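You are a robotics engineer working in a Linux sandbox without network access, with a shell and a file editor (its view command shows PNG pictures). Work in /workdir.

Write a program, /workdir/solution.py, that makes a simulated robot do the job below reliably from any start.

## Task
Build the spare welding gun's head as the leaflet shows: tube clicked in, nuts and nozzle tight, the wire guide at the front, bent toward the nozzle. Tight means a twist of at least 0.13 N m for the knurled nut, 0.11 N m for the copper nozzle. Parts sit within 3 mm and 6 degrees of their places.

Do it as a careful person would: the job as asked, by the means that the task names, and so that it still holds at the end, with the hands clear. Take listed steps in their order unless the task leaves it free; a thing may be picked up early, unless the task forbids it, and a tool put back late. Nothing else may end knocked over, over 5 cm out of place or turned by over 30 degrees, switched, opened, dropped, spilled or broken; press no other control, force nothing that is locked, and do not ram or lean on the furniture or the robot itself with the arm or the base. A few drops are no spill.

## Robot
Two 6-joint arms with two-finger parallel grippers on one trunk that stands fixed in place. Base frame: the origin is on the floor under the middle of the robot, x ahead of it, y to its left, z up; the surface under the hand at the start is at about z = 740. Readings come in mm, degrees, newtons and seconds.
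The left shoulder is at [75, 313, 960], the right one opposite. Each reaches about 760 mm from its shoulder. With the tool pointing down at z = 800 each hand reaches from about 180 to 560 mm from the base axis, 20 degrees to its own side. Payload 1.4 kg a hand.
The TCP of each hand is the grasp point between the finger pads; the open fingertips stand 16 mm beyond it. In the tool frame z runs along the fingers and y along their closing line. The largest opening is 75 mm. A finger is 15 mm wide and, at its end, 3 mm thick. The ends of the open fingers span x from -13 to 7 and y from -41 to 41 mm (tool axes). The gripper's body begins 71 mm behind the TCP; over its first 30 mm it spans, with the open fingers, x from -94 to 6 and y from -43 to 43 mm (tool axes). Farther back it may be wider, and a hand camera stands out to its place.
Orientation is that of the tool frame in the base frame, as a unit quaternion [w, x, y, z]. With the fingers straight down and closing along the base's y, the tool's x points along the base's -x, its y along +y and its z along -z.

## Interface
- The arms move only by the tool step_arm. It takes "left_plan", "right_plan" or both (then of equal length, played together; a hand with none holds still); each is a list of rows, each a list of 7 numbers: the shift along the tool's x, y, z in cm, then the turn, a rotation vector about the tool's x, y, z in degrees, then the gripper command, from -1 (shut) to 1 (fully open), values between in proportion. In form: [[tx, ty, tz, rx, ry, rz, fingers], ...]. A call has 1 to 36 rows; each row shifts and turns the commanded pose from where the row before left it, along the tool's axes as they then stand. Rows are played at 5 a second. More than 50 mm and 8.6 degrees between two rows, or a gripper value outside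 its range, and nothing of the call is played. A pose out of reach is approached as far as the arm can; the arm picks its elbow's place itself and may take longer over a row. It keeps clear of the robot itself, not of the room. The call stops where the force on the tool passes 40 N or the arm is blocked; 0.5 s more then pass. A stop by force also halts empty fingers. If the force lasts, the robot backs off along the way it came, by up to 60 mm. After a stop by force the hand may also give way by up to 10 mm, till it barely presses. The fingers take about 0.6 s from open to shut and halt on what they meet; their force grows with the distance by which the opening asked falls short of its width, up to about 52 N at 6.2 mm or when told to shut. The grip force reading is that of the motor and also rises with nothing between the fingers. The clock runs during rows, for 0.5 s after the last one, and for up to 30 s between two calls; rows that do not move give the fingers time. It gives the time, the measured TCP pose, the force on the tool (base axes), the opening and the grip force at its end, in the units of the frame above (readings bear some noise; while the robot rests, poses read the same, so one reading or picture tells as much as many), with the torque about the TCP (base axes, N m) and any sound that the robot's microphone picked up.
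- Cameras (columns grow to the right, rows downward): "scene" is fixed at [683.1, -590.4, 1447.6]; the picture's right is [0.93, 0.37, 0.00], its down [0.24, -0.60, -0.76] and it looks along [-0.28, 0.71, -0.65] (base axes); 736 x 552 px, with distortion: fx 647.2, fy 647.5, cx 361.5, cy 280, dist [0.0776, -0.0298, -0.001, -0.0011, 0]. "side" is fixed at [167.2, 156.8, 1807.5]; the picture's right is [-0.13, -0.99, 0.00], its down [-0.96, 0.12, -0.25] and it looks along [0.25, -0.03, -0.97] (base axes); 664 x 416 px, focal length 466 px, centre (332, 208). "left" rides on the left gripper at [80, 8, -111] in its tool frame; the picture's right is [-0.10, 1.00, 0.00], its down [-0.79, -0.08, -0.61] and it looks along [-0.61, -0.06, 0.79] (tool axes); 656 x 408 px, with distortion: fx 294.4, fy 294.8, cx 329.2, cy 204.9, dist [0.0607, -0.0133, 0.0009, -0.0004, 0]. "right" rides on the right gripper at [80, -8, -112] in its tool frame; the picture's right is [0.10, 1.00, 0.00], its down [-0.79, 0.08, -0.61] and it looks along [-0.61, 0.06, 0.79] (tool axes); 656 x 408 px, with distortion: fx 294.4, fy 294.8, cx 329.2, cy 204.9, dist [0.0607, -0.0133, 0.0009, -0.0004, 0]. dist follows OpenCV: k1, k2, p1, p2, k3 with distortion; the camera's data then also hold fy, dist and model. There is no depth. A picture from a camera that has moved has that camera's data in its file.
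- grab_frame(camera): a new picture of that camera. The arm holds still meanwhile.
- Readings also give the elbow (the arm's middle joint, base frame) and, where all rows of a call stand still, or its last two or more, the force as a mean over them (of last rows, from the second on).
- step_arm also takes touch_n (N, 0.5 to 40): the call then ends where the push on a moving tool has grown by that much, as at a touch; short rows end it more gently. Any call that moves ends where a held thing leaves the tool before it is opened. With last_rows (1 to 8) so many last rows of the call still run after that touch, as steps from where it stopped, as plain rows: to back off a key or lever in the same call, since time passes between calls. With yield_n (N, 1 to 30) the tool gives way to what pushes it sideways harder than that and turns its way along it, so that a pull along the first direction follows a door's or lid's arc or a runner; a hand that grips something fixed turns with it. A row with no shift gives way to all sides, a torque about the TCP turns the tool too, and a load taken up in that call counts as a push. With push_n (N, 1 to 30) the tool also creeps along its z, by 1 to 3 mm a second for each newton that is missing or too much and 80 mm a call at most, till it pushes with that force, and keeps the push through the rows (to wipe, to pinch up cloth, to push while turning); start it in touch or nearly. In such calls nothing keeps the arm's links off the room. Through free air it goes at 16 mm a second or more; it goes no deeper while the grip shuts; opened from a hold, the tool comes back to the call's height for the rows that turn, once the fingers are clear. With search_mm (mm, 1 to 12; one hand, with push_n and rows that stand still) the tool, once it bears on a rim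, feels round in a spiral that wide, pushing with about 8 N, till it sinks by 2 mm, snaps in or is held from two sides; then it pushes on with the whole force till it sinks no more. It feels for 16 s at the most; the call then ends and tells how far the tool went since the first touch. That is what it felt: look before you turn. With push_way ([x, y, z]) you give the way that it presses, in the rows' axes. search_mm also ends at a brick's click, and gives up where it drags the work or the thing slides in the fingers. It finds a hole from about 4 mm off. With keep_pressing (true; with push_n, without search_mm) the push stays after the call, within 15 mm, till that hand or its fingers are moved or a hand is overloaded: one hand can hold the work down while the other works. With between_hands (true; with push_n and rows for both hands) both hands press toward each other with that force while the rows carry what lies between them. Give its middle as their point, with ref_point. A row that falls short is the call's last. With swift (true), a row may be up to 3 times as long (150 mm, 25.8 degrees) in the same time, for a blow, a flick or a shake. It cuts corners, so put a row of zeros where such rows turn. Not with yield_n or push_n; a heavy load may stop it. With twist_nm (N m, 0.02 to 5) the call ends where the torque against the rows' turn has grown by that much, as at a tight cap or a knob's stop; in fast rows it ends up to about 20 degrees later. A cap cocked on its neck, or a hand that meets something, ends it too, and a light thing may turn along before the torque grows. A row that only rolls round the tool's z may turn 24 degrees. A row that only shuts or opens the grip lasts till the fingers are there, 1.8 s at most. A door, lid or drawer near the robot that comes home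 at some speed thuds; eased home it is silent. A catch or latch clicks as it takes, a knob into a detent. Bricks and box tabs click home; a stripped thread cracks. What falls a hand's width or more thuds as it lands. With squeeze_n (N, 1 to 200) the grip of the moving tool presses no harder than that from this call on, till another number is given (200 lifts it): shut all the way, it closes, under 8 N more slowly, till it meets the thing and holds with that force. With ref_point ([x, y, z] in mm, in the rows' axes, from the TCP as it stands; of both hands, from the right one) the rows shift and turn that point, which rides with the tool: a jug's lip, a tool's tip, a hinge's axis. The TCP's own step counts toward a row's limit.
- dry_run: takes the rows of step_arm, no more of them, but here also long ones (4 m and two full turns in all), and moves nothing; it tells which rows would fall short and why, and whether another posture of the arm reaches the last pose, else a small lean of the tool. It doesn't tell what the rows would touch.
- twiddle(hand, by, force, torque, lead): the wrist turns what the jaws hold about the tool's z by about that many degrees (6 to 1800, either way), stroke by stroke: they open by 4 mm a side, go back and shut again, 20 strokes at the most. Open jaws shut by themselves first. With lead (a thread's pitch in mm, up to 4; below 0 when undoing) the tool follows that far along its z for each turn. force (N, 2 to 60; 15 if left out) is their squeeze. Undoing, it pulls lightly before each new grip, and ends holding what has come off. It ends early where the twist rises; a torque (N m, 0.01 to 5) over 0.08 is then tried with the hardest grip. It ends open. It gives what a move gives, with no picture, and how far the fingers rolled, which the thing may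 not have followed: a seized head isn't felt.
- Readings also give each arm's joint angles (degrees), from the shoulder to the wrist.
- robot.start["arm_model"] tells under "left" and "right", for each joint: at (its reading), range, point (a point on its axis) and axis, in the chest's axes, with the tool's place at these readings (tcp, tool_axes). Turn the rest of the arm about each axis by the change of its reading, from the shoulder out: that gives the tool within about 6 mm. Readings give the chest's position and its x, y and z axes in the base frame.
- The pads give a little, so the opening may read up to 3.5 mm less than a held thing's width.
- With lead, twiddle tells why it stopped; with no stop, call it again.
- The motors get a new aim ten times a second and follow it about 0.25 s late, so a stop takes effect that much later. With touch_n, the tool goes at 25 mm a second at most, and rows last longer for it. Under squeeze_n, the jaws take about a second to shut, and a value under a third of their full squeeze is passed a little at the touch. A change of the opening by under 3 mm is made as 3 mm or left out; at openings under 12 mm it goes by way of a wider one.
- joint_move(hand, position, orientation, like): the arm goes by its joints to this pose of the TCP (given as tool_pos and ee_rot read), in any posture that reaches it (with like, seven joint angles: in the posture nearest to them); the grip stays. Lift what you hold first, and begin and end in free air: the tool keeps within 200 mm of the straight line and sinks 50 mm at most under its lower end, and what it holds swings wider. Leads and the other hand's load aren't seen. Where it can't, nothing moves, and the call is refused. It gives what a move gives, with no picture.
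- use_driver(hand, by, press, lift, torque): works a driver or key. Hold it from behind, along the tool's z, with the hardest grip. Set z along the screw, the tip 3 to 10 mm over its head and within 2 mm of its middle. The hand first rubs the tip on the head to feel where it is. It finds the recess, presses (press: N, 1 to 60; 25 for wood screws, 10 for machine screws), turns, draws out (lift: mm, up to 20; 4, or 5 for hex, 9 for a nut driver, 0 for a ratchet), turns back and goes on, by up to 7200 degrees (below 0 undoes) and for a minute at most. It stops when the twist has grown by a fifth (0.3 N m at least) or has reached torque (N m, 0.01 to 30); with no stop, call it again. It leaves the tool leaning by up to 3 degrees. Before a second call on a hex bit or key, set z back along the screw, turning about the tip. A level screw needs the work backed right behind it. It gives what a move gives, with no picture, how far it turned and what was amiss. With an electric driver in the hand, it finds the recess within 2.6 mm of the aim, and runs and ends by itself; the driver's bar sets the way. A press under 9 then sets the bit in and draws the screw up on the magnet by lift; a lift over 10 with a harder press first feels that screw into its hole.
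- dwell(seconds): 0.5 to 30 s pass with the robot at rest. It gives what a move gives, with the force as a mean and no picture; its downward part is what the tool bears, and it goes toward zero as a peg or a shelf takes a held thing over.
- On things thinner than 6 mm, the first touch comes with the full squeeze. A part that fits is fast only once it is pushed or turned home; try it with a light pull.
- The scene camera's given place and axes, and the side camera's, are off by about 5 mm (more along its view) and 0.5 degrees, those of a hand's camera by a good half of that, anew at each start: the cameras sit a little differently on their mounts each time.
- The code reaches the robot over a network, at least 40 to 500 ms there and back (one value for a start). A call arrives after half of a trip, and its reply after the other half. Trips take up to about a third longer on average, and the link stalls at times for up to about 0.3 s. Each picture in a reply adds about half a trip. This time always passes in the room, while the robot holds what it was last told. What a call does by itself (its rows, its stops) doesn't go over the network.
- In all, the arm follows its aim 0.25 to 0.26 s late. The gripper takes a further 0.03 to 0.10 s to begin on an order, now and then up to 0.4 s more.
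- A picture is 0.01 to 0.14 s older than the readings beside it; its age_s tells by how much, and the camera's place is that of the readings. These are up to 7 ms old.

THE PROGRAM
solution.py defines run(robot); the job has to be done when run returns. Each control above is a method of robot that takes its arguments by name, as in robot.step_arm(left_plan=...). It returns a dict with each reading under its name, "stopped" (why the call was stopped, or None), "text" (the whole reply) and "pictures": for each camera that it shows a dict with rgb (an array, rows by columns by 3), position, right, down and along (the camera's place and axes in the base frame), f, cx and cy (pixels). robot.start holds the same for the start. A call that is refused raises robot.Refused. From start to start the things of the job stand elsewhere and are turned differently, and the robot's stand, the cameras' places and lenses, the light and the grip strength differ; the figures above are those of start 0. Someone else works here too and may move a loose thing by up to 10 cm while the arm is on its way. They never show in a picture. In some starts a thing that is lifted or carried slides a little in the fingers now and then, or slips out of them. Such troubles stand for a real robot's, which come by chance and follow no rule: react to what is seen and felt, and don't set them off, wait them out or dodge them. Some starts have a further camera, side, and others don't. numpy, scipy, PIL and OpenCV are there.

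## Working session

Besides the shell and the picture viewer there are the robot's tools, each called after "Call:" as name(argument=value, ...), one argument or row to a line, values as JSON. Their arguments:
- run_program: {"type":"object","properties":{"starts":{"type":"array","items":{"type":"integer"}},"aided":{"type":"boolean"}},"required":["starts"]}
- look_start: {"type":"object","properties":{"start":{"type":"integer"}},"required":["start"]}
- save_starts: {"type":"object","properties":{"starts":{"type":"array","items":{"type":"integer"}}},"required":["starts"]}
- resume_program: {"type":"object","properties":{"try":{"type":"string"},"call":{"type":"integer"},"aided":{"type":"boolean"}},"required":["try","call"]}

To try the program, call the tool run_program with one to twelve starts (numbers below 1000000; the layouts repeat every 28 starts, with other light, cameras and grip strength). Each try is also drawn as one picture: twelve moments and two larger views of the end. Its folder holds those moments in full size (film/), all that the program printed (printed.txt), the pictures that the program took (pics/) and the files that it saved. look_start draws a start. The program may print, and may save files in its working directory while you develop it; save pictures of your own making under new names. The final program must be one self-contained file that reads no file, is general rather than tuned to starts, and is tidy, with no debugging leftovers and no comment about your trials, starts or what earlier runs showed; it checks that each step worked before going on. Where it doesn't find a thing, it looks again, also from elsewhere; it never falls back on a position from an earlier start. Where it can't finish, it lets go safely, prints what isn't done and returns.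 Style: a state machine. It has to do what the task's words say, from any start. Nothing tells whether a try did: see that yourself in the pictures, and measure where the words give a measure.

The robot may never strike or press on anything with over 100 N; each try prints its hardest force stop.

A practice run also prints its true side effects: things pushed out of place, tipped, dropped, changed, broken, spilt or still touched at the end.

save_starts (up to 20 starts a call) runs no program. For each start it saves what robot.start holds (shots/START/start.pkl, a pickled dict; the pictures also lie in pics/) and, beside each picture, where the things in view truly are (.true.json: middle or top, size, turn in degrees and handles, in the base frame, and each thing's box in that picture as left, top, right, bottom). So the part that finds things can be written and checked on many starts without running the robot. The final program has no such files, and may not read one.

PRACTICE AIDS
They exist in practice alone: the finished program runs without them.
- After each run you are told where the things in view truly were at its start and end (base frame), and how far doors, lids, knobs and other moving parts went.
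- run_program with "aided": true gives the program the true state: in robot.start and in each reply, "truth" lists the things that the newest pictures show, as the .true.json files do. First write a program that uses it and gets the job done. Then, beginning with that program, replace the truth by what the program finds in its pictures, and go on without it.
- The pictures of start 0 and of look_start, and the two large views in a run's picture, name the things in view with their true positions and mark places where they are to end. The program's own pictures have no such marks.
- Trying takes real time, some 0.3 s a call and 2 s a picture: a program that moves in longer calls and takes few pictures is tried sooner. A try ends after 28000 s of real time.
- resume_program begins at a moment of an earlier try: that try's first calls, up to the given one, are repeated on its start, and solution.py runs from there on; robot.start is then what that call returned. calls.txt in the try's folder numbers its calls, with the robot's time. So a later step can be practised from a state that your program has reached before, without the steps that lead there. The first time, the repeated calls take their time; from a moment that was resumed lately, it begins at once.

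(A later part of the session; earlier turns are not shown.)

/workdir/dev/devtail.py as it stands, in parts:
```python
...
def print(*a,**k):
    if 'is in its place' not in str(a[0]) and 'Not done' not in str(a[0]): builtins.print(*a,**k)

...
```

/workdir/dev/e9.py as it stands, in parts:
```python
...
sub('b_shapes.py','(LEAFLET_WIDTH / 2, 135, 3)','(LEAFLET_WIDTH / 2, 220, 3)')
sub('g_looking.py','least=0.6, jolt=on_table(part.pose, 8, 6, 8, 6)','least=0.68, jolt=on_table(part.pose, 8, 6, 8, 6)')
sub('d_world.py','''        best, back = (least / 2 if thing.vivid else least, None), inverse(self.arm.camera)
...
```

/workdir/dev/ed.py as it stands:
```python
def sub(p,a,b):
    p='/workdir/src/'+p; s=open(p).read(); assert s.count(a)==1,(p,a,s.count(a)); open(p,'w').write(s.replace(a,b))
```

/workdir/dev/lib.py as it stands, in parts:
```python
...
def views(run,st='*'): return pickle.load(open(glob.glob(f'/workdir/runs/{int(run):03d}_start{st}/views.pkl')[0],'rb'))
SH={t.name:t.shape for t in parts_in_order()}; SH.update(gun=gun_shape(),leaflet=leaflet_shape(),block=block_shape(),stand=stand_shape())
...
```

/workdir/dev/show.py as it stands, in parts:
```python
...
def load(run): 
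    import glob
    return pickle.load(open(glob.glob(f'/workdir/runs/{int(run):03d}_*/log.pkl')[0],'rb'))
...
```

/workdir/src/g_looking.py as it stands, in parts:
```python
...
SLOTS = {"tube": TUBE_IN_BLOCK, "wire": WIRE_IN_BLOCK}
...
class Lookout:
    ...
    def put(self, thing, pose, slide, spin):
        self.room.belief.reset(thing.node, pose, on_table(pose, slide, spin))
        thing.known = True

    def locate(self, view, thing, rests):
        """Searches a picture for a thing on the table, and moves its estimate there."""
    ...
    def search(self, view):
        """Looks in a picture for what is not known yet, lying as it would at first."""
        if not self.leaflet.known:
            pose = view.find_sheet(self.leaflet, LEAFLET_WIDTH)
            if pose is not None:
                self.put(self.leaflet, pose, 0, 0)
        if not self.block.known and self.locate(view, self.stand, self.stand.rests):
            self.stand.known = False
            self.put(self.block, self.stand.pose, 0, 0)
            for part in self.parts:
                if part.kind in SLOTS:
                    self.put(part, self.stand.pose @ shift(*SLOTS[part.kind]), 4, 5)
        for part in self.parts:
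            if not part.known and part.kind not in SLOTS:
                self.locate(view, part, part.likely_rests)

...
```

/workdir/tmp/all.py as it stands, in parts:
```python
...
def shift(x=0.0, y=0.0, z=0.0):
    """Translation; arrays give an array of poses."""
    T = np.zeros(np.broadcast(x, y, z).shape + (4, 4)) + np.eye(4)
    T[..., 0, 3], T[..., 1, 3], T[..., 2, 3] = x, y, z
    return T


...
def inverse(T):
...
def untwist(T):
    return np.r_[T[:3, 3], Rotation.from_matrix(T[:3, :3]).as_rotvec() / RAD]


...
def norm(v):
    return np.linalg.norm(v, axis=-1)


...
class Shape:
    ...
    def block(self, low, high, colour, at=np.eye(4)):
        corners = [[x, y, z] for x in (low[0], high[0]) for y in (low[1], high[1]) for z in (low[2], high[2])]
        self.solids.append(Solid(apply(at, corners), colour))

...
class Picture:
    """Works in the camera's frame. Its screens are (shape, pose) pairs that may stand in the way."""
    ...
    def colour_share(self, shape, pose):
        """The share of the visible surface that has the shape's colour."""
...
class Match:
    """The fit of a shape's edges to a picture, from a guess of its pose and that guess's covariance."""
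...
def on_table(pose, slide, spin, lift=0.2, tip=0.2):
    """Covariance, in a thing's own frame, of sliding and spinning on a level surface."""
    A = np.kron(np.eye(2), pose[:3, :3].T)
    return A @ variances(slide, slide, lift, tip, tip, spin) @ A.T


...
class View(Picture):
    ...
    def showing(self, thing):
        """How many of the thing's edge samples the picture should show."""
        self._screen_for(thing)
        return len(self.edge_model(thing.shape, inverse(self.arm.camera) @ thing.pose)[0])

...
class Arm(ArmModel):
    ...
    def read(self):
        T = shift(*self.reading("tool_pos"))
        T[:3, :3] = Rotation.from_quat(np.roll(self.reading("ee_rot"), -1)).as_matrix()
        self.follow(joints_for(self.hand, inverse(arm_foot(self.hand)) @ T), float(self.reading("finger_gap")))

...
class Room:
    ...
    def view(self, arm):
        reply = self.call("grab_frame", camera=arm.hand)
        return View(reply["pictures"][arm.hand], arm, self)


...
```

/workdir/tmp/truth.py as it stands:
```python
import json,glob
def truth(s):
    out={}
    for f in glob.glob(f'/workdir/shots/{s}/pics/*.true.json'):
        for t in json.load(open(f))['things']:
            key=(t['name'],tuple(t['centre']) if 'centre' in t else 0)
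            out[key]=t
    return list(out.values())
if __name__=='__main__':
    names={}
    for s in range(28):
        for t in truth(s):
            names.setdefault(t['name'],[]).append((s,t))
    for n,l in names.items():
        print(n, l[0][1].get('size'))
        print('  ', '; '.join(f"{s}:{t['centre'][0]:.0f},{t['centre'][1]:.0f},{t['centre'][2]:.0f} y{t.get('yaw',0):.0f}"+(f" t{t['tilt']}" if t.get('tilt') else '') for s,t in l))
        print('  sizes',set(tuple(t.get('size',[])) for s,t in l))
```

```bash
cd /workdir; cat src/c_vision.py; cat dev/lib.py; cat dev/full.py; cat dev/drop.py; cat dev/m1.py
```

```text
# ---------------------------------------------------------------------------------------------
# Pictures: colours, edges, and the fit of a shape to them
# ---------------------------------------------------------------------------------------------

GAMMA = 2.2


def ramp(x, zero, one):
    return np.clip((x - zero) / (one - zero), 0, 1)


def colour_maps(rgb):
    """How much each pixel looks like each material, judged against the table's wood."""
    logs = np.log(cv2.GaussianBlur(rgb.astype(np.float32), (0, 0), 0.9) + 6)
    tones = np.dstack([logs[..., 0] - logs[..., 1], logs[..., 2] - logs[..., 1], logs.mean(2)])
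    wood = (np.abs(tones[..., 0] - 0.2) < 0.17) & (np.abs(tones[..., 1] + 0.42) < 0.16) & (tones[..., 2] > 3.9)
    tones -= np.median(tones[wood], 0) if wood.sum() > 2000 else (0.2, -0.41, 4.8)
    red, blue, light = np.moveaxis(tones, 2, 0)
    plain = ramp(red, -0.55, -0.42) * ramp(red, 0.15, 0.0) * ramp(blue, 0.72, 0.58)
    return {
        "green": ramp(red, -0.4, -0.65) * ramp(blue, 0.45, 0.25),
        "blue": ramp(red, -0.35, -0.55) * ramp(blue, 0.4, 0.6),
        "red": ramp(red, 0.5, 0.7) * ramp(blue, -0.45, -0.3),
        "copper": ramp(red, 0.1, 0.22) * ramp(red, 0.85, 0.7) * ramp(blue, 0.1, 0.0),
        "brass": ramp(blue, -0.08, -0.2) * ramp(red, 0.32, 0.22) * ramp(red, -0.25, -0.12),
        "grey": plain * ramp(blue, 0.08, 0.17) * ramp(light, -0.8, -0.55),
        "dark": plain * np.maximum(ramp(blue, -0.05, 0.08) * ramp(light, -0.25, -0.55),
                                   ramp(blue, -0.22, -0.12) * ramp(light, -0.95, -1.2)),
        "white": plain * ramp(red, -0.24, -0.18) * ramp(blue, 0.12, 0.2) * ramp(light, -0.1, 0.1),
        "wood": ramp(np.abs(red), 0.16, 0.1) * ramp(np.abs(blue), 0.17, 0.1) * ramp(light, -1.2, -0.9),
    }


class Picture:
    """Works in the camera's frame. Its screens are (shape, pose) pairs that may stand in the way."""

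    def __init__(self, data):
        self.rgb = data["rgb"]
        self.size = np.array(self.rgb.shape[1::-1])
        self.focal = np.array([data["f"], data.get("fy", data["f"])])
        self.centre = np.array([data["cx"], data["cy"]]) - 0.5
        self.dist = np.array(data.get("dist", np.zeros(5)), float)
        self.light = cv2.GaussianBlur((self.rgb.astype(np.float32) / 128) ** GAMMA * 128, (0, 0), 0.6)
        self.colours = colour_maps(self.rgb)
        self.screens = []

    def pixels(self, points):
        flat = np.clip(points[..., :2] / np.maximum(points[..., 2:], 1), -1.7, 1.7)
        x, y = flat[..., 0], flat[..., 1]
        k1, k2, p1, p2, k3 = self.dist
        r = x * x + y * y
        gain = 1 + r * (k1 + r * (k2 + r * k3))
        return np.stack([x * gain + 2 * p1 * x * y + p2 * (r + 2 * x * x),
                         y * gain + p1 * (r + 2 * y * y) + 2 * p2 * x * y], -1) * self.focal + self.centre

    def rays(self, pixels):
        rays = np.c_[(pixels - self.centre) / self.focal, np.ones(len(pixels))]
        for _ in range(5):
            rays[:, :2] += 0.9 * (pixels - self.pixels(rays)) / self.focal
        return rays

    def shows(self, shape, pose, points):
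        """Which points of the shape are in the picture with nothing in front of them."""
        spots = apply(pose, points)
        seen = (spots[:, 2] > 30) & (np.abs(self.pixels(spots) - self.size / 2) < self.size / 2 - 5).all(1)
        seen[seen] = ~shape.hides(points[seen], inverse(pose)[:3, 3])
        for screen, place in self.screens:
            back = inverse(place)
            seen[seen] = ~screen.hides(apply(back, spots[seen]), back[:3, 3], 1.0, 2.5)
        return seen

    def edge_offsets(self, pixels, normals, reach):
        """The strongest edges across each pixel: how far along the normal, and how clear (0 to 1)."""
        steps = np.arange(-reach - 1.5, reach + 1.51, 0.5)
        profile = 0
        for aside in (-1, 0, 1):
            line = (pixels + aside * normals[:, ::-1] * [-1, 1])[:, None] + steps[:, None] * normals[:, None]
            profile += cv2.remap(self.light, line.astype(np.float32), None, cv2.INTER_CUBIC,
                                 borderMode=cv2.BORDER_REPLICATE) / 3
        rise = profile[:, 2:] - profile[:, :-2]
        mean = rise.mean(2)
        slope = np.sqrt(mean ** 2 + 1.5 * ((rise - mean[..., None]) ** 2).sum(2))
        a, b, c = slope[:, :-2], slope[:, 1:-1], slope[:, 2:]
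        contrast = b / GAMMA / (np.maximum(profile[:, 2:-2].mean(2), 4) / 128) ** (1 - 1 / GAMMA)
        contrast *= (b >= a) & (b > c)
        offsets = steps[2:-2] + 0.25 * (a - c) / np.minimum(a - 2 * b + c, -1e-6)
        best = np.argsort(-contrast, 1)[:, :2 + int(reach / 3)]
        return np.take_along_axis(offsets, best, 1), ramp(np.take_along_axis(contrast, best, 1), 2, 9)

    def edge_model(self, shape, pose):
        """Pixels and normals of the visible edges, and how they move with a twist of the shape."""
        points, tangents = shape.edges(inverse(pose)[:3, 3])
        seen = self.shows(shape, pose, points)
        points, tangents = points[seen], tangents[seen]
        pixels = self.pixels(apply(pose, points))
        rates = np.stack([self.pixels(apply(pose, points + 0.1 * e)) - pixels for e in np.eye(3)], 1) * 10
        along = np.einsum("ni,nij->nj", tangents, rates)
        normals = along[:, ::-1] * [-1, 1] / (norm(along)[:, None] + 1e-9)
        pull = np.einsum("nij,nj->ni", rates, normals)
        long = norm(along) > 0.25 * norm(pull)
        return pixels[long], normals[long], np.c_[pull, np.cross(points, pull) * RAD][long]

    def colour_share(self, shape, pose):
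        """The share of the visible surface that has the shape's colour."""
        points, normals, colours = shape.skin
        sight = inverse(pose)[:3, 3] - points
        facing = (normals * sight).sum(1) / norm(sight)
        seen = (facing > 0.1) & self.shows(shape, pose, points + 0.3 * normals)
        x, y = self.pixels(apply(pose, points[seen])).round().astype(int).T
        likeness = np.array([self.colours[c][j, i] for c, i, j in zip(colours[seen], x, y)])
        return likeness @ facing[seen] / facing[seen].sum() if seen.any() else 0.0

    def silhouette(self, solids, pose, size, corner=(0, 0)):
        mask = np.zeros(size[::-1], np.uint8)
        for solid in solids:
            spots = apply(pose, solid.corners)
            if spots[:, 2].min() > 5:
                outline = cv2.convexHull(((self.pixels(spots) - corner) * 8).astype(np.int32))
                cv2.fillConvexPoly(mask, outline, 1, cv2.LINE_8, 3)
        return mask


class Match:
    """The fit of a shape's edges to a picture, from a guess of its pose and that guess's covariance."""

    NOISE, STARTS = 0.6, 240

    def __init__(self, picture, shape, guess, spread):
        self.pose, self.samples, self.quality = guess, 0, 0.0
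        self.firmness, self.pull = np.zeros((6, 6)), np.zeros(6)
        prior = np.linalg.inv(spread)
        rng = np.random.default_rng(1)
        for narrowing in (1.0, 0.25, 0.0, 0.0):
            pixels, normals, rates = picture.edge_model(shape, self.pose)
            if len(pixels) < 8:
                return
            blur = narrowing * np.sqrt(np.einsum("ni,ij,nj->n", rates, spread, rates)).mean()
            offsets, clear = picture.edge_offsets(pixels, normals, round(min(2 + 3 * blur, 30)))
            starts = rng.multivariate_normal(np.zeros(6), spread, 1 + int(self.STARTS * min(blur / 3, 1)))
            starts[0] = 0
            home = untwist(inverse(self.pose) @ guess)
            step, weights, aims = self._descend(rates, offsets, clear, narrowing * starts, home, prior, blur)
            self.pose = self.pose @ twist(step)
        self.samples, self.quality = len(pixels), weights.mean()
        weights = weights / self.NOISE ** 2
        self.firmness = rates.T @ (rates * weights[:, None])
        self.pull = rates.T @ (weights * (aims - rates @ step))

    def _descend(self, rates, offsets, clear, steps, home, prior, blur):
        squares = (rates[:, :, None] * rates[:, None]).reshape(-1, 36)
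        for width in np.geomspace(min(0.7 + 0.5 * blur, 3.5), 0.6, 7):
            near = clear * np.exp(-0.5 * ((offsets - (steps @ rates.T)[..., None]) / width) ** 2)
            found = near.sum(2)
            weights = found / (found + 0.12)
            aims = (near * offsets).sum(2) / (found + 1e-12)
            away = steps - home
            score = 0.5 * np.log1p(found / 0.25).sum(1) - 0.5 * ((away @ prior) * away).sum(1)
            keep = np.argsort(-score)[:1 + int(0.6 * len(steps))]
            weights, aims = weights[keep], aims[keep]
            trust = weights / max(width, self.NOISE) ** 2
            steps = np.linalg.solve((trust @ squares).reshape(-1, 6, 6) + prior,
                                    ((trust * aims) @ rates + prior @ home)[..., None])[..., 0]
        return steps[0], weights[0], aims[0]
import glob,sys,pickle,time,os
_src=''.join(open(f).read() for f in sorted(glob.glob('/workdir/src/*.py')))
open('/workdir/tmp/all.py','w').write(_src)
exec(compile(_src,'/workdir/tmp/all.py','exec'))
sys.path[:0]=['/workdir/tmp','/workdir/dev']
from truth import truth
from show import load,tile,crop,plot
np.set_printoptions(precision=2,suppress=True,linewidth=200)
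def start(s): return pickle.load(open(f'/workdir/shots/{s}/start.pkl','rb'))
def overlay(pic,items,f=3,box=None,pad=12):
    P=[pic.edge_model(sh,M)[0] for sh,M in items]; A=np.vstack(P)
    if box is None:
        if not len(A): return pic.rgb[::-1,::-1].copy()
        lo=np.maximum(A.min(0)-pad,0).astype(int); hi=np.minimum(A.max(0)+pad,pic.size).astype(int)
    else: lo=np.array(box[:2]); hi=np.array(box[2:])
    if f>20: f=f/max(hi-lo)
    im=cv2.resize(pic.rgb[lo[1]:hi[1],lo[0]:hi[0]],None,fx=f,fy=f,interpolation=cv2.INTER_CUBIC)
    for u in A: cv2.circle(im,tuple(np.round(((u-lo+.5)*f-.5)*16).astype(int)),14,(255,0,255),-1,cv2.LINE_AA,4)
    return np.ascontiguousarray(im[::-1,::-1])
def views(run,st='*'): return pickle.load(open(glob.glob(f'/workdir/runs/{int(run):03d}_start{st}/views.pkl')[0],'rb'))
SH={t.name:t.shape for t in parts_in_order()}; SH.update(gun=gun_shape(),leaflet=leaflet_shape(),block=block_shape(),stand=stand_shape())
def vshow(V,idx,n=3,scale=.66,box=None,names=None,marks=True):
    ims=[]
    for i in idx:
        v=V[i]; p=Picture(v['data']); items=[(SH[f[0]],f[1]) for f in v['fits'] if marks and (names is None or f[0] in names)]
        im=overlay(p,items or [(OPEN_JAWS,shift(z=-500))],scale,box=box or (0,0,656,408)); cv2.putText(im,f"{i} {v['hand'][0]}",(2,14),0,.5,(0,255,255),1); ims.append(im)
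    tile(ims,n)
PAL=dict(green=(0,200,0),blue=(0,80,255),red=(255,0,0),copper=(255,130,0),brass=(255,255,0),grey=(150,200,255),dark=(160,0,160),wood=(70,70,70))
def cmap(p):
    im=sum(p.colours[c][...,None]*np.array(v) for c,v in PAL.items()); im=np.maximum(im,p.colours['white'][...,None]*255)
    return np.clip(im,0,255).astype(np.uint8)[::-1,::-1]
def load_ck(path):
    class U(pickle.Unpickler):
        def find_class(self,m,n): return globals()[n] if m=='soldev' else super().find_class(m,n)
    return U(open(path,'rb')).load()[0]
def gun_in_base(s):
    T=truth(s); tube=[t for t in T if t['name']=='scale tube']; wire=[t for t in T if t['name']=='wire guide']
    t=tube[0]; G=shift(t['centre'][0],t['centre'][1],740)@turn(2,t['yaw'])
    return G@shift(-250,15,0)
class Fake:
    def __init__(s,st): s.start=start(st)
def true_job(s,robot=None):
    job=Job(robot or Fake(s)); room=job.room; G=gun_in_base(s); room.base.pose=inverse(G); L=job.lookout; L.gun.known=True
    T=truth(s); used=[]
    for part in L.parts:
        t=[t for t in T if t['name']==part.name and t not in used][0]; used.append(t)
        R=turn(2,t['yaw'])@turn(0,t['tilt'] if t['tilt']>20 else 0); c=part.shape.corners; mid=(c.min(0)+c.max(0))/2
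        P=inverse(G)@shift(*t['centre'])@R@shift(*-mid)
        if part.kind not in('tube','wire'): P=shift(z=-part.shape.height(P))@P
        L.put(part,P,0,0); L.ground.append(P[:2,3].copy())
    L.put(L.block,shift(250,20),0,0)
    L.put(L.leaflet,shift(50,max(200,max(p.pose[1,3] for p in L.parts)+65)),0,0)
    return job
DEV['most']=3
def run(robot):
    job=Job(robot); drive(job,job.survey)
DEV['most']=7
def screw(self):
    part=self.part; part.fast=part.fitted=True; self.room.belief.reset(part.node,part.pose,variances(.4,.4,.4,.3,.3,1)); self.todo.pop(0); return self.next_part
Job.screw=screw
DROP={}
_step=Arm.step
def _drop(self,rows,command=None,**o):
    if self.load and DROP.get(id(self.load)) and len(rows)>7 and not o and sys_state[0]=='fit':
        share=DROP.pop(id(self.load)); k=max(1,int(share*len(rows))); part=self.load
        plan=[[*map(float,np.array(r)*[.1,.1,.1,1,1,1]),-1.0] for r in rows[:k]]; g=2*min(self.gap+14,75)/75-1
        plan+=[[0]*6+[g]]*2+[[0]*6+[-1.0]]*2
        self.room.call('step_arm',**{f'{self.hand}_plan':plan}); say(f"  [{DEV['calls']}] DROPPED {part.name} at {f1(part.pose[:3,3])}"); print('dropped',part.name,part.pose[:3,3].round())
        self.resync(); return _step(self,np.zeros((1,6)))
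    return _step(self,rows,command,**o)
Arm.step=_drop
sys_state=['']
def run(robot):
    job=Job(robot); rng=np.random.default_rng(int(abs(robot.start['right_tool_pos'][0]*1000+robot.start['left_tool_pos'][2]*10+robot.start['right_wrist_force'][0]*70)))
    P=job.todo
    for p,chance in ((P[rng.choice(5,p=[.1,.1,.3,.1,.4])],.7),(P[5+rng.integers(2)],.5),(P[7],.6),(P[8],.5),(P[9],.4),(P[10],.8)):
        if rng.random()<chance: DROP[id(p)]=rng.uniform(.1,.6)
    def until(job,name): sys_state[0]=name
    drive(job,job.survey,until)
exec(open('/workdir/dev/lib.py').read())
def state(run,st,ck,iv,name):
    job=load_ck(f'/workdir/runs/{run:03d}_start{st}/ck_{ck}.pkl'); room=job.room; V=views(run,st); v=V[iv]
    new={p.name:p for p in parts_in_order()}
    part=job.todo[0]; part.rests=new[part.name].rests; part.grasps=new[part.name].grasps; job.lookout.leaflet.shape=leaflet_shape()
    room.readings.update(v['readings']); [a.read() for a in room.arms]; arm=room.arms[HANDS.index(v['hand'])]
    view=View(v['data'],arm,room); part.known=False; job.lookout.measure_head(view)
    ok=job.lookout.locate(view,part,part.rests); return job,part,view,ok
if __name__=='__main__':
  ims=[]
  for a in ((48,57,1,32,""),(48,51,5,61,"")):
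    job,part,view,ok=state(*a); print(a,part.name,ok,part.middle,'lean %.0f'%lean(part.pose),'axis az %.0f'%azimuth_of(part.pose[:3,2]),'x az %.0f'%azimuth_of(part.pose[:3,0]))
    if not ok: continue
    ims.append(overlay(view,[(part.shape,inverse(view.arm.camera)@part.pose)],190,pad=25))
    room=job.room
    for k in range(4):
        t=time.time()
        try:
            m=next_move(room,part,table_stops(room,part,job.lookout.ground,part.rests[:3])); print('  plan',m.arm.hand,m.width,m.opening,'FIT' if m.stop is None else (m.stop[:3,3],lean(m.stop)),'%.0fs'%(time.time()-t)); break
        except Trouble as e: print('  ',e,'%.0fs'%(time.time()-t))
        t=time.time()
        try:
            arm,s,e=best_push(room,part,k); d=(e-s)[:3,3]; print('  push',arm.hand,s[:3,3],d,'tilt %.0f'%(180-lean(s)),'%.0fs'%(time.time()-t))
            part.node.pose=shift(*d*(1-20/norm(d)))@part.pose
        except Trouble as e: print('  ',e); break
  tile(ims,8)
```

```bash
cd /workdir; cat dev/devtail.py; cat dev/rob.py | head -60; ls runs | tail -30
```

```text
# ---- development only
import pickle, time, os
np.set_printoptions(precision=2,suppress=True,linewidth=200)
DEV=dict(calls=0,views=[],t0=time.time())
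_call=Room.call
def _count(self,name,**kw):
    DEV['calls']+=1; r=_call(self,name,**kw); self.readings.pop('pictures',None)
    LOG.append(dict(call=DEV['calls'],name=name,kw={k:v for k,v in kw.items() if 'plan' not in k},text=r['text'],q=[a.q for a in self.arms],cmd=[a.command for a in self.arms],tool=[a.tool for a in self.arms]))
    if r.get('stopped'): say(f"   [{DEV['calls']}] stopped:",r['stopped'].replace('; the commanded pose is now the measured one',' (c=m)'))
    for line in r['text'].split('\n'):
        if 'out of reach' in line: say(f"   [{DEV['calls']}] !!",line[-110:])
        if any(w in line.lower() for w in ('sound','click','thud','crack','heard','microphone')): say(f"   [{DEV['calls']}] !!",line)
    return r
Room.call=_count
_view=Room.view
def _keep(self,arm):
    reply=self.call("grab_frame",camera=arm.hand); data=reply["pictures"][arm.hand]
    DEV['views'].append(dict(data=data,hand=arm.hand,call=DEV['calls'],readings=dict(self.readings),fits=[]))
    return View(data,arm,self)
Room.view=_keep
_accepts=View.accepts
def _logm(self,thing,m,least):
    ok=_accepts(self,thing,m,least); d=untwist(inverse(inverse(self.arm.camera)@thing.pose)@m.pose)
    DEV['views'][-1]['fits'].append((thing.name,m.pose,ok,m.quality,self.colour_share(thing.shape,m.pose),0,m.samples,d))
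    return ok
View.accepts=_logm
def fits(names=None):
    v=DEV['views'][-1]; return f"v{len(DEV['views'])-1} "+'; '.join(f"{f[0][:4]}{'' if f[2] else ' FAIL'} q{f[3]:.2f} c{f[4]:.2f} n{f[6]}" for f in v['fits'] if names is None or f[0] in names)
def checkpoint(job,name):
    robot=job.room.robot; job.room.robot=None
    pickle.dump((job,DEV['calls']),open(f'ck_{name}.pkl','wb')); job.room.robot=robot
    say(f"== checkpoint {name} call {DEV['calls']} t={job.room.readings['t']} real={time.time()-DEV['t0']:.0f}")
def restore(robot,path):
    import sys
    class U(pickle.Unpickler):
        def find_class(self,m,n): return globals()[n] if n in globals() and isinstance(globals()[n],type) and not m.startswith(('numpy','scipy','builtins')) else super().find_class(m,n)
    job,DEV['calls']=U(open(path,'rb')).load(); job.room.robot=robot; return job
def dump(): pickle.dump(DEV['views'],open('views.pkl','wb')); pickle.dump(LOG,open('log.pkl','wb'))
def _register():
    import sys,types
    m=types.ModuleType('soldev'); sys.modules['soldev']=m
    for n,c in list(globals().items()):
        if isinstance(c,type) and c.__module__==Room.__module__ and c is not Room: c.__module__='soldev'; setattr(m,n,c)
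    Room.__module__='soldev'; m.Room=Room
_register()


LOG=[]
TRACE=open('trace.txt','w')
def say(*a): print(*a,file=TRACE,flush=True)
def f1(v): return '['+' '.join(f'{x:.1f}' for x in v)+']'
def tru(room,name,near=None):
    T=[t for t in room.readings.get('truth',[]) if t['name']==name]
    if near is not None and T: T=[min(T,key=lambda t:norm(np.array(t['centre'][:2])-near))]
    return ' | '.join(f"{t['centre']} yaw {t['yaw']} tilt {t['tilt']} z {t['foot_top_z']}" for t in T)
def _note(self,tag,height=0):
    arm=self.arm; goal=self.move.goal; d=untwist(self.part.pose@inverse(goal)); lead=arm.poses(arm.command)[-1][:3,3]-arm.tool[:3,3]
    say(f"  [{DEV['calls']}] {tag:6s} off {f1(self.offset-[0,0,height])} rot {f1(d[3:])} lead {f1(lead)} F {f1(arm.reading('wrist_force'))}",
        (fits([self.part.name])+' '+tru(arm.room,self.part.name,apply(inverse(arm.room.base.pose),self.part.pose[:3,3])[:2])) if tag=='hover' else '')
import sys as _sys
_slide=Fitting.slide
def _logsl(self,*st,**o):
    _slide(self,*st,**o); _note(self,_sys._getframe(1).f_code.co_name[:6],st[-1][0])
Fitting.slide=_logsl
_hover=Fitting.hover
def _logh(self,mouth,*a):
    c=DEV['calls']
    try: _hover(self,mouth,*a)
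    finally: _note(self,'hover',mouth); DEV['h']=DEV['calls']-c
Fitting.hover=_logh
_confirm=Lookout.confirm
def _logc(self,part,rests):
    n=len(DEV['views']); p0=part.middle; r=_confirm(self,part,rests)
    say(f"  [{DEV['calls']}] confirm {r} v{n}..{len(DEV['views'])-1} from {f1(p0)} to {f1(part.middle)} lean {lean(part.pose):.0f}",' | '.join(' '.join(f"q{f[3]:.2f}{'' if f[2] else 'X'}" for f in v['fits'] if f[0]==part.name) for v in DEV['views'][n:])); return r
Lookout.confirm=_logc
_push=best_push
def best_push(room,part,seed):
    arm,s,e=_push(room,part,seed); say(f"  push {arm.hand} from {f1(s[:3,3])} by {f1((e-s)[:3,3])} tilt {180-lean(s):.0f}"); return arm,s,e
_stroke=Screwing.stroke
def _logs(self,torque):
    c=DEV['calls']; r=_stroke(self,torque); a=self.arm
    say(f"  [{DEV['calls']}] stroke {torque} -> {r[0]:.0f} {r[1]} calls {DEV['calls']-c} gap {a.gap} M {a.reading('moment')[2]} F {f1(a.reading('wrist_force'))} off {f1((a.tool-self.at(self.angle))[:3,3])}"); return r
Screwing.stroke=_logs
_sinit=Screwing.__init__
def _logi(self,room,part):
    _sinit(self,room,part); say(f"  screwing {self.arm.hand} arc {self.arc} tilt {180-lean(self.grasp):.0f} tip {FINGERS[1].height(self.grasp):.1f}")
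Screwing.__init__=_logi
_inspect=Lookout.inspect
def _login(self,arm,part):
    for off in _inspect(self,arm,part):
        say('  inspect',f1(off),'v%d q%.2f c%.2f'%(len(DEV['views'])-1,*DEV['views'][-1]['fits'][-1][3:5]),tru(self.room,part.name,apply(inverse(self.room.base.pose),part.goal[:3,3])[:2])); yield off
Lookout.inspect=_login
def drive(job,state,until=None):
    "Job.run with a trace and checkpoints"
    room=job.room; line=[]
    try:
        while state:
            name=state.__name__; n=11-len(job.todo)
            if name=='next_part' or name=='screw':
                checkpoint(job,f"{n}{'s'*(name=='screw')}")
            if until and until(job,name): break
            say(f"[{DEV['calls']}] t={room.readings['t']:.0f} {name.upper()} {job.part.name if job.todo else ''}")
            try:
                state=state()
                if name=='plan' and state.__name__=='approach':
                    m=job.move; say(f"  {m.arm.hand} width {m.width} open {m.opening:.0f} tilt {180-lean(job.part.pose@m.approach):.0f}->{180-lean(m.goal@m.grasp):.0f} tcp {f1(m.grasp[:3,3])} {'FIT' if m.stop is None else 'STAGE '+f1(m.stop[:2,3])} at {f1(job.part.pose[:3,3])} lean {lean(job.part.pose):.0f}")
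                if name=='approach': say('  ',fits())
                if name=='survey': say('  unknown:',[t.name for t in room.things if not t.known and t.name!='stand'])
            except Trouble as trouble:
                print(f"[{DEV['calls']}] Trouble in {name}: {trouble}."); say(f"[{DEV['calls']}] TROUBLE {trouble}",fits() if DEV['views'] else '')
                job.failed=state; job.troubles+=1; state=job.recover if job.troubles<=DEV.get('most',MOST_TROUBLES) else job.give_up
    finally:
        dump(); print(f"end: calls {DEV['calls']} t={room.readings['t']} real={time.time()-DEV['t0']:.0f} todo {len(job.todo)}")

_play=Arm.play
_press=Arm.press
def _logp(self,point,forces):
    t0=self.tool
    def play(*a,**k):
        r=_play(self,*a,**k); d=untwist(self.tool@inverse(t0)); say(f"  [{DEV['calls']}] press moved {f1(apply(self.tool@inverse(t0),point)-point)} rot {f1(d[3:])} dq {f1(self.command-self.q)} F {f1(self.reading('wrist_force'))} gap {self.gap}"); return r
    self.play=play
    try: return _press(self,point,forces)
    finally: del self.play
Arm.press=_logp
_doubt=ArmModel.doubt
def _logd(self): say(f"  [{DEV['calls']}] DOUBT",fits()); _doubt(self)
ArmModel.doubt=_logd

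_adv=Arm.advance
def _loga(self,goal,upward,slack,look):
    def lk():
        g=look(); say(f"  [{DEV['calls']}] glance tool-in-goal {f1(untwist(inverse(g)@self.tool))} goal moved {f1((g-goal)[:3,3])}",fits()[-60:]); return g
    return _adv(self,goal,upward,slack,lk)
Arm.advance=_loga

import builtins
def print(*a,**k):
    if 'is in its place' not in str(a[0]) and 'Not done' not in str(a[0]): builtins.print(*a,**k)

def freshen(job):
    new={p.name:p for p in parts_in_order()}
    for t in job.room.things:
        if t.name in new: t.shape=new[t.name].shape
        t.shiny=any(s.colour in('grey','brass') for s in t.shape.solids)
    return job
def which(robot,run):
    for d in __import__('glob').glob(f'/workdir/runs/{run:03d}_start*'):
        for c in __import__('glob').glob(d+'/ck_*.pkl'):
            try: job=restore(robot,c)
            except Exception: continue
            if abs(job.room.readings['t']-robot.start['t'])<3 and norm(np.array(job.room.readings['left_tool_pos'])-robot.start['left_tool_pos'])+norm(np.array(job.room.readings['right_tool_pos'])-robot.start['right_tool_pos'])<8:
                print('restored',c); return freshen(job)
# planner robustness with random arm flaws: first five parts + others from their start places
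exec(open('/workdir/dev/lib.py').read())
rng=np.random.default_rng(int(sys.argv[1]))
_cw=cheapest_way; last={}
def cheapest_way(p,pl):
    r=_cw(p,pl); last['c']=r[0]; last['n']=len(r[1])
    if r[1]: a,b,k=r[1][-1]; last['e']=b.arm.joints(shift(z=p.rise+20)@b.tools[b.costs[:,k].argmin(),k])[2]
    return r
for st in map(int,sys.argv[2:]):
    job=true_job(st); room=job.room; out=[]
    for arm in room.arms:
        arm.flaws[1].pose=turn(1,.8); arm.foot.pose=arm.foot.pose@turn(1,-.8); arm.flaws[3].pose=turn(1,rng.uniform(-5.5,3)); arm.flaws[5].pose=turn(2,rng.uniform(-6,6)); arm.flaws[4].pose=turn(0,rng.normal()*1.2)
    job.lookout.put(job.lookout.leaflet,shift(40,max(225,job.lookout.leaflet.pose[1,3])),0,0) if st in(1,) else None
    for part in job.lookout.parts:
        t=time.time()
        try:
            m=next_move(room,part,table_stops(room,part,job.lookout.ground,part.rests[:3])); s=f"{last['c']:.0f}/{last['n']}w{m.width:.0f}e{last['e']:.0f}"
        except Trouble: s='FAIL'
        if part.kind in TIGHT:
            part.node.pose=part.goal
            try: sc=Screwing(room,part); s+=f"a{sc.arc:.0f}"
            except Trouble: s+='NOSCREW'
        part.node.pose=part.goal; part.fitted=True; out.append(s)
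    print(st,[round(untwist(a.flaws[3].pose)[4]) for a in room.arms],' '.join(out),flush=True)
047_start40
047_start42
047_start44
047_start45
047_start46
047_start47
048_start48
048_start49
048_start50
048_start51
048_start52
048_start53
048_start54
048_start55
048_start57
048_start59
048_start61
048_start67
049_start51
049_start53
049_start54
049_start56
049_start57
049_start58
049_start59
049_start60
049_start62
049_start63
049_start64
049_start67
```

```bash
cd /workdir/dev; cat > st1.py <<'E'
exec(open('/workdir/dev/lib.py').read())
for d in sorted(glob.glob('/workdir/runs/04[6-9]_start*')):
    try: V=pickle.load(open(d+'/views.pkl','rb'))
    except Exception as e: continue
    for i,v in enumerate(V[:16]):
        for f in v['fits']:
            if f[0]=='stand':
                p=Picture(v['data']); p.screens=[(SH['stand'],f[1])]+[(SH[g[0]],g[1]) for g in v['fits'] if g[0]=='gun' and g[2]]
                m=Match(p,SH['block'],f[1],on_table(np.eye(4),1.5,2,.7,.5))
                print(d[-11:],i,'stand',f[2],'q%.2f c%.2f n%d'%(f[3],f[4],f[6]),'block q%.2f n%d c%.2f'%(m.quality,m.samples,p.colour_share(SH['block'],m.pose)),untwist(inverse(f[1])@m.pose), 'far %.0f'%norm(f[1][:3,3]))
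E
python st1.py
```

```text
046_start28 0 stand True q0.81 c0.78 n178 block q0.84 n60 c0.94 [-0.07 -0.01 -0.08 -0.15  0.13  0.31] far 450
046_start31 0 stand True q0.86 c0.77 n183 block q0.87 n89 c0.94 [ 0.22 -0.24  0.22  0.11  0.04 -0.08] far 453
046_start33 0 stand True q0.79 c0.74 n191 block q0.75 n55 c0.95 [ 0.26  0.36  0.19  0.17 -0.32  0.28] far 476
046_start37 1 stand True q0.79 c0.63 n220 block q0.80 n112 c0.53 [ 0.13  0.04  0.13  0.32 -0.06  0.18] far 454
046_start38 0 stand True q0.81 c0.73 n182 block q0.84 n89 c0.92 [ 0.25  0.41 -0.26 -0.16  0.1  -0.13] far 455
046_start39 0 stand True q0.78 c0.69 n181 block q0.81 n60 c0.90 [0.21 0.34 0.22 0.34 0.06 0.11] far 496
046_start41 0 stand True q0.79 c0.74 n182 block q0.82 n90 c0.92 [ 0.19  0.17 -0.09  0.04  0.04 -0.01] far 458
046_start43 0 stand True q0.79 c0.75 n208 block q0.81 n115 c0.94 [-0.08  0.29 -0.21 -0.39  0.    0.11] far 462
047_start29 0 stand True q0.83 c0.73 n186 block q0.83 n60 c0.91 [ 0.35  0.02  0.1   0.22 -0.1  -0.13] far 495
047_start30 0 stand True q0.83 c0.81 n177 block q0.85 n89 c0.91 [ 0.06 -0.06 -0.11  0.01  0.17 -0.04] far 455
047_start32 1 stand True q0.78 c0.65 n220 block q0.78 n112 c0.53 [-0.46 -0.49  0.6   0.1   0.35  0.2 ] far 458
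047_start34 0 stand True q0.80 c0.73 n182 block q0.83 n60 c0.93 [ 0.12  0.05 -0.06 -0.08  0.06 -0.06] far 456
047_start35 0 stand True q0.85 c0.75 n182 block q0.85 n60 c0.93 [ 0.4  -0.22  0.01  0.06  0.03 -0.08] far 463
047_start36 0 stand True q0.83 c0.80 n178 block q0.87 n60 c0.94 [-0.54  0.04  0.02  0.06  0.33 -0.19] far 453
047_start40 0 stand True q0.77 c0.70 n183 block q0.80 n60 c0.91 [-0.09  0.2   0.07  0.    0.11  0.03] far 457
047_start42 0 stand True q0.80 c0.75 n199 block q0.83 n57 c0.97 [ 0.05 -0.41  0.13  0.08 -0.    0.27] far 474
047_start44 0 stand True q0.84 c0.72 n182 block q0.86 n57 c0.93 [ 0.3  -0.13  0.11  0.21  0.03 -0.12] far 456
047_start45 0 stand True q0.84 c0.74 n182 block q0.85 n60 c0.89 [ 0.35  0.04 -0.01  0.04  0.03 -0.09] far 451
047_start46 0 stand True q0.83 c0.78 n182 block q0.82 n33 c0.97 [ 0.24  0.02  0.07  0.2  -0.01  0.2 ] far 452
047_start47 0 stand True q0.84 c0.73 n183 block q0.85 n90 c0.93 [ 0.24 -0.02  0.1  -0.   -0.01 -0.07] far 457
048_start48 4 stand True q0.80 c0.70 n182 block q0.85 n90 c0.92 [-0.1  -0.24 -0.19 -0.37  0.29 -0.19] far 458
048_start49 0 stand True q0.78 c0.80 n180 block q0.83 n60 c0.93 [-0.14 -0.01 -0.05 -0.14  0.1  -0.07] far 452
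048_start50 0 stand True q0.75 c0.79 n208 block q0.74 n115 c0.96 [-0.1   0.24 -0.07 -0.61 -0.05 -0.13] far 451
048_start51 0 stand True q0.80 c0.72 n182 block q0.83 n60 c0.93 [ 0.28 -0.23  0.14  0.17 -0.04 -0.16] far 459
048_start52 0 stand True q0.79 c0.75 n209 block q0.81 n74 c0.96 [ 0.46  0.23  0.15  0.12 -0.26  0.19] far 468
048_start53 0 stand True q0.78 c0.83 n169 block q0.81 n116 c0.96 [ 0.15 -0.43  0.36 -0.05 -0.01  0.09] far 460
048_start54 0 stand True q0.82 c0.74 n210 block q0.82 n73 c0.99 [ 0.21 -0.22  0.05 -0.06 -0.02  0.06] far 462
048_start55 0 stand True q0.84 c0.72 n182 block q0.82 n47 c0.93 [0.21 0.03 0.02 0.08 0.07 0.05] far 461
048_start57 0 stand True q0.83 c0.71 n185 block q0.83 n60 c0.90 [ 0.15  0.24  0.13  0.25  0.07 -0.13] far 495
048_start59 0 stand True q0.85 c0.76 n183 block q0.85 n89 c0.92 [ 0.07 -0.23  0.24  0.08  0.08 -0.03] far 458
048_start61 0 stand True q0.85 c0.76 n186 block q0.86 n54 c0.97 [ 0.05 -0.01  0.19  0.09  0.01  0.06] far 470
048_start67 0 stand True q0.80 c0.70 n180 block q0.83 n60 c0.90 [0.27 0.24 0.15 0.23 0.04 0.01] far 495
049_start51 0 stand True q0.80 c0.72 n182 block q0.83 n60 c0.93 [ 0.28 -0.23  0.14  0.17 -0.04 -0.16] far 459
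049_start53 0 stand True q0.81 c0.84 n167 block q0.80 n115 c0.96 [ 0.03 -0.39  0.4  -0.03  0.06  0.23] far 459
049_start54 0 stand True q0.83 c0.72 n210 block q0.81 n74 c1.00 [ 0.15 -0.15  0.31  0.18 -0.03  0.11] far 464
049_start56 0 stand True q0.82 c0.77 n178 block q0.86 n61 c0.93 [ 0.04  0.15 -0.05 -0.04  0.22 -0.34] far 458
049_start57 0 stand True q0.83 c0.72 n185 block q0.85 n60 c0.90 [ 0.12  0.04  0.11  0.2   0.   -0.06] far 495
049_start58 0 stand True q0.80 c0.77 n177 block q0.86 n60 c0.92 [-0.11 -0.06 -0.06 -0.06  0.21  0.03] far 457
049_start59 0 stand True q0.84 c0.75 n182 block q0.87 n60 c0.92 [ 0.49 -0.39  0.06  0.05 -0.01  0.02] far 459
049_start60 0 stand True q0.66 c0.86 n40 block q0.51 n48 c0.47 [-2.23  2.04  0.7  -0.05 -0.11  1.99] far 642
049_start62 0 stand True q0.81 c0.73 n183 block q0.83 n60 c0.93 [-0.08 -0.29  0.15  0.06  0.22  0.17] far 459
049_start63 0 stand True q0.86 c0.73 n182 block q0.86 n60 c0.91 [ 0.07 -0.05 -0.04  0.03  0.03  0.11] far 459
049_start64 0 stand True q0.80 c0.79 n178 block q0.83 n60 c0.96 [-0.36 -0.26  0.08  0.07  0.25  0.26] far 461
049_start67 0 stand True q0.82 c0.69 n181 block q0.83 n60 c0.91 [ 0.13  0.04  0.02 -0.01  0.13  0.46] far 496
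```

```bash
cd /workdir/runs; grep -h "not where it was" 0[34]*/trace.txt | sed 's/.*TROUBLE the \(.*\) is not where.*/\1/' | sort | uniq -c; grep -B6 "scale tube is not where\|wire guide is not where" 0[34]*/trace.txt | grep -v glance | cut -c1-190 | head -80; ls 049_start60; cat 049_start60/printed.txt | head -30
```

```text
      2 collimator lens
      3 copper nozzle
      1 cover glass
      9 focus lens
      2 front plate
      4 guide arm
      7 knurled nut
      8 scale tube
      1 seal frame
      4 wire guide
035_start0/trace.txt-[455] TROUBLE the scale tube does not go in
035_start0/trace.txt-[455] t=1027 RECOVER scale tube
035_start0/trace.txt-[458] t=1030 SET_DOWN scale tube
035_start0/trace.txt-[465] t=1041 PLAN scale tube
035_start0/trace.txt-  left width 15 open 33 skew 0 tilt 60->30 tcp [1.5 -0.9 51.0] FIT at [170.0 -90.0 42.7] lean 90
035_start0/trace.txt-[465] t=1041 APPROACH scale tube
035_start0/trace.txt:[467] TROUBLE the scale tube is not where it was
--
035_start0/trace.txt-  inspect [4.3 -1.4 0.6 -0.3 -1.7 0.0] v88 scal q0.55 c0.95 n58 [556.0, 287.0, 748.0] yaw -1.0 tilt 90 z [740.0, 755.0]
035_start0/trace.txt-[473] TROUBLE the scale tube does not sit in its place
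035_start0/trace.txt-[473] t=1054 RECOVER scale tube
035_start0/trace.txt-[476] t=1059 PLAN scale tube
035_start0/trace.txt-  left width 15 open 33 skew 0 tilt 31->30 tcp [-0.9 -1.5 49.0] FIT at [4.0 -2.5 133.2] lean 1
035_start0/trace.txt-[476] t=1059 APPROACH scale tube
035_start0/trace.txt:[478] TROUBLE the scale tube is not where it was
--
035_start0/trace.txt-[538] TROUBLE the scale tube does not go in
035_start0/trace.txt-[538] t=1200 RECOVER scale tube
035_start0/trace.txt-[541] t=1203 SET_DOWN scale tube
035_start0/trace.txt-[548] t=1220 PLAN scale tube
035_start0/trace.txt-  left width 15 open 33 skew 0 tilt 40->50 tcp [0.0 9.4 60.5] FIT at [170.0 -90.0 9.5] lean 90
035_start0/trace.txt-[548] t=1220 APPROACH scale tube
035_start0/trace.txt:[550] TROUBLE the scale tube is not where it was
--
035_start0/trace.txt-  inspect [-0.0 -0.1 -1.0 -2.3 1.3 -0.0] v110 scal q0.55 c0.93 n58 [419.0, -68.0, 748.0] yaw -8.0 tilt 90 z [739.0, 756.0]
035_start0/trace.txt-[556] TROUBLE the scale tube does not sit in its place
035_start0/trace.txt-[556] t=1234 RECOVER scale tube
035_start0/trace.txt-[559] t=1238 PLAN scale tube
035_start0/trace.txt-  left width 15 open 33 skew 0 tilt 31->30 tcp [-1.2 1.2 49.0] FIT at [0.3 -0.1 131.6] lean 2
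035_start0/trace.txt-[559] t=1238 APPROACH scale tube
035_start0/trace.txt:[561] TROUBLE the scale tube is not where it was
--
035_start21/trace.txt-[614] t=1536 RECOVER wire guide
035_start21/trace.txt-[617] t=1540 SET_DOWN wire guide
035_start21/trace.txt-[624] t=1553 PLAN wire guide
035_start21/trace.txt-  right width 12.5 open 30 skew 0 tilt 30->60 tcp [13.1 -0.0 34.3] FIT at [-115.0 -135.0 42.7] lean 90
035_start21/trace.txt-[624] t=1553 APPROACH wire guide
035_start21/trace.txt-   [625] !! heard: thud
035_start21/trace.txt:[626] TROUBLE the wire guide is not where it was
--
035_start21/trace.txt-  inspect [-0.2 0.3 -3.7 -0.4 -0.5 0.1] v126 wire q0.68 c0.33 n88 [583.0, 123.0, 755.0] yaw -91.0 tilt 90 z [740.0, 770.0]
035_start21/trace.txt-[636] TROUBLE the wire guide does not sit in its place
035_start21/trace.txt-[636] t=1574 RECOVER wire guide
035_start21/trace.txt-[639] t=1579 PLAN wire guide
035_start21/trace.txt-  left width 12.5 open 30 skew 0 tilt 30->31 tcp [-0.0 -1.7 28.0] FIT at [-1.0 -35.1 128.8] lean 0
035_start21/trace.txt-[639] t=1579 APPROACH wire guide
035_start21/trace.txt:[642] TROUBLE the wire guide is not where it was
--
035_start3/trace.txt-[513] TROUBLE the scale tube does not go in
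035_start3/trace.txt-[513] t=1174 RECOVER scale tube
035_start3/trace.txt-[516] t=1177 SET_DOWN scale tube
035_start3/trace.txt-[523] t=1188 PLAN scale tube
035_start3/trace.txt-  left width 15 open 33 skew 0 tilt 64->30 tcp [-1.2 -1.2 51.0] FIT at [-160.0 -120.0 42.7] lean 90
035_start3/trace.txt-[523] t=1188 APPROACH scale tube
035_start3/trace.txt:[526] TROUBLE the scale tube is not where it was
--
035_start3/trace.txt-  inspect [-2.7 -0.3 -0.4 0.5 -1.4 -0.0] v97 scal q0.56 c0.96 n58 [405.0, 133.0, 748.0] yaw -13.0 tilt 90 z [738.0, 757.0]
035_start3/trace.txt-[534] TROUBLE the scale tube does not sit in its place
035_start3/trace.txt-[534] t=1206 RECOVER scale tube
035_start3/trace.txt-[537] t=1211 PLAN scale tube
035_start3/trace.txt-  left width 15 open 33 skew 0 tilt 31->30 tcp [-0.0 -1.7 49.0] FIT at [-2.5 1.7 132.3] lean 1
035_start3/trace.txt-[537] t=1211 APPROACH scale tube
035_start3/trace.txt:[540] TROUBLE the scale tube is not where it was
--
046_start31/trace.txt-  left width 13 open 31 tilt 32->32 tcp [-0.0 -1.7 30.9] FIT at [20.0 -135.0 -0.9] lean 0
046_start31/trace.txt-[551] t=1234 APPROACH wire guide
046_start31/trace.txt-   v101 gun q0.83 c0.92 n140; wire FAIL q0.40 c0.11 n106; wire q0.65 c0.87 n89
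046_start31/trace.txt-[554] t=1246 PLAN wire guide
046_start31/trace.txt-  left width 13 open 31 tilt 10->10 tcp [-15.4 0.0 27.3] STAGE [-160.0 -120.0] at [20.4 -153.6 6.2] lean 90
046_start31/trace.txt-[554] t=1246 APPROACH wire guide
046_start31/trace.txt:[556] TROUBLE the wire guide is not where it was v102 gun q0.82 c0.92 n37; wire FAIL q0.52 c0.69 n99
--
046_start31/trace.txt-[761] TROUBLE the wire guide sticks in its socket v135 knur q0.80 c0.98 n86; guid q0.86 c0.70 n64; copp q0.82 c0.91 n48; scal q0.85 c0.97 n31; wire q0.82 c0.90 n59
046_start31/trace.txt-[761] t=1521 RECOVER wire guide
046_start31/trace.txt-[764] t=1525 SET_DOWN wire guide
046_start31/trace.txt-[771] t=1537 PLAN wire guide
046_start31/trace.txt-  right width 13 open 31 tilt 30->61 tcp [14.9 -0.0 38.3] FIT at [20.0 -135.0 6.2] lean 90
046_start31/trace.txt-[771] t=1537 APPROACH wire guide
046_start31/trace.txt:[773] TROUBLE the wire guide is not where it was v137 gun q0.88 c0.98 n50; wire FAIL q0.54 c0.78 n81
--
calls.txt
ck_0.pkl
ck_1.pkl
ck_2.pkl
ck_3.pkl
ck_4.pkl
ck_5.pkl
ck_5s.pkl
ck_6.pkl
ck_6s.pkl
ck_7.pkl
film
film.png
log.pkl
pics
printed.txt
solution.py
trace.txt
views.pkl
dropped seal frame [-20.  30. 202.]
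[91] Trouble in fit: the seal frame slipped out of the fingers.
[101] Trouble in check: the seal frame does not sit in its place.
[169] Trouble in take: the front plate is not between the fingers.
[191] Trouble in fit: no clear way for the left arm.
dropped knurled nut [-38. -61. 139.]
[238] Trouble in fit: the knurled nut slipped out of the fingers.
[332] Trouble in approach: the scale tube is not where it was.
[399] Trouble in find: the scale tube was not found.
[472] Trouble in find: the scale tube was not found.
[537] Trouble in find: the scale tube was not found.
[620] Trouble in find: the scale tube was not found.
[693] Trouble in find: the scale tube was not found.
[758] Trouble in find: the scale tube was not found.
[835] Trouble in find: the scale tube was not found.
end: calls 836 t=1471.3 real=2735 todo 4
```

```bash
cd /workdir/dev; python - <<'E'
from ed import sub
sub('g_looking.py','''        if not self.block.known and self.locate(view, self.stand, self.stand.rests):
            self.stand.known = False
            self.put(self.block, self.stand.pose, 0, 0)
            for part in self.parts:
                if part.kind in SLOTS:
                    self.put(part, self.stand.pose @ shift(*SLOTS[part.kind]), 4, 5)
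''','''        if not self.block.known and self.locate(view, self.stand, self.stand.rests) and view.showing(self.stand) > 120:
            self.put(self.block, self.stand.pose, 0, 0)
            for part in self.parts:
                if part.kind in SLOTS:
                    self.put(part, self.stand.pose @ shift(*SLOTS[part.kind]), 4, 5)
        self.stand.known = False
''')
E
cd ../runs; cat 049_start64/printed.txt; grep -n "nozzle" 049_start64/trace.txt | grep -v "hover\|glance" | cut -c1-200
```

```text
dropped collimator lens [-72. -52. 150.]
[41] Trouble in fit: the collimator lens slipped out of the fingers.
[92] Trouble in approach: the focus lens is not where it was.
[172] Trouble in fit: the cover glass slipped out of the fingers.
[217] Trouble in fit: the front plate slipped out of the fingers.
dropped scale tube [238. -10.  56.]
[352] Trouble in fit: the scale tube slipped out of the fingers.
[409] Trouble in fit: the guide arm slipped out of the fingers.
dropped copper nozzle [188. -95.  58.]
[469] Trouble in fit: the copper nozzle slipped out of the fingers.
[625] Trouble in fit: the copper nozzle cannot be brought over its place.
[630] Trouble in set_down: the left arm did not get to its goal.
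[635] Trouble in set_down: the left arm did not get to its goal.
[647] Trouble in approach: the copper nozzle is not where it was.
[689] Trouble in check: the copper nozzle does not sit in its place.
[743] Trouble in find: the copper nozzle was not found.
[754] Trouble in check: the copper nozzle does not sit in its place.
end: calls 755 t=1386.1 real=2775 todo 2
273:[454] t=871 NEXT_PART copper nozzle
274:[454] t=871 PLAN copper nozzle
276:[454] t=871 APPROACH copper nozzle
278:[457] t=883 TAKE copper nozzle
280:[466] t=894 FIT copper nozzle
281:  [467] DROPPED copper nozzle at [188.1 -94.8 57.9]
282:[469] TROUBLE the copper nozzle slipped out of the fingers v119 copp q0.85 c0.96 n89
283:[469] t=898 RECOVER copper nozzle
284:[472] t=903 PLAN copper nozzle
285:[472] t=903 FIND copper nozzle
287:[479] t=917 PLAN copper nozzle
289:[479] t=917 APPROACH copper nozzle
291:[482] t=930 TAKE copper nozzle
294:[493] t=941 FIT copper nozzle
328:[625] TROUBLE the copper nozzle cannot be brought over its place v182 gun q0.88 c0.81 n118; guid q0.83 c0.79 n71; knur q0.84 c0.84 n41; fron q0.89 c0.97 n28; copp q0.81 c0.91 n36
329:[625] t=1152 RECOVER copper nozzle
330:[628] t=1157 SET_DOWN copper nozzle
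332:[630] t=1162 RECOVER copper nozzle
333:[633] t=1166 SET_DOWN copper nozzle
335:[635] t=1170 RECOVER copper nozzle
336:[638] t=1175 SET_DOWN copper nozzle
337:[645] t=1185 PLAN copper nozzle
339:[645] t=1185 APPROACH copper nozzle
340:[647] TROUBLE the copper nozzle is not where it was v184 gun q0.80 c0.81 n178; copp FAIL q0.48 c0.35 n46; copp q0.84 c0.99 n106
341:[647] t=1192 RECOVER copper nozzle
342:[650] t=1197 PLAN copper nozzle
343:[650] t=1197 FIND copper nozzle
345:[656] t=1208 PLAN copper nozzle
347:[656] t=1208 APPROACH copper nozzle
349:[658] t=1217 TAKE copper nozzle
354:[672] t=1232 FIT copper nozzle
359:[682] t=1254 CHECK copper nozzle
360:[689] TROUBLE the copper nozzle does not sit in its place v199 guid q0.82 c0.82 n89; knur q0.83 c0.95 n59; knur FAIL q0.71 c0.38 n40; scal FAIL q0.51 c0.00 n34; copp FAIL q0.40 c0.00 n88; copp FAI
361:[689] t=1266 RECOVER copper nozzle
362:[692] t=1272 PLAN copper nozzle
363:[692] t=1272 FIND copper nozzle
364:[743] TROUBLE the copper nozzle was not found v220 wire q0.83 c0.81 n112
365:[743] t=1364 RECOVER copper nozzle
366:[746] t=1369 CHECK copper nozzle
367:[754] TROUBLE the copper nozzle does not sit in its place v224 guid q0.84 c0.80 n77; knur q0.85 c0.95 n58; knur q0.69 c0.41 n39; scal FAIL q0.50 c0.00 n35; copp FAIL q0.40 c0.00 n88; copp FAIL q0.
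368:[754] t=1382 GIVE_UP copper nozzle
369:[754] t=1382 FINISH copper nozzle
```

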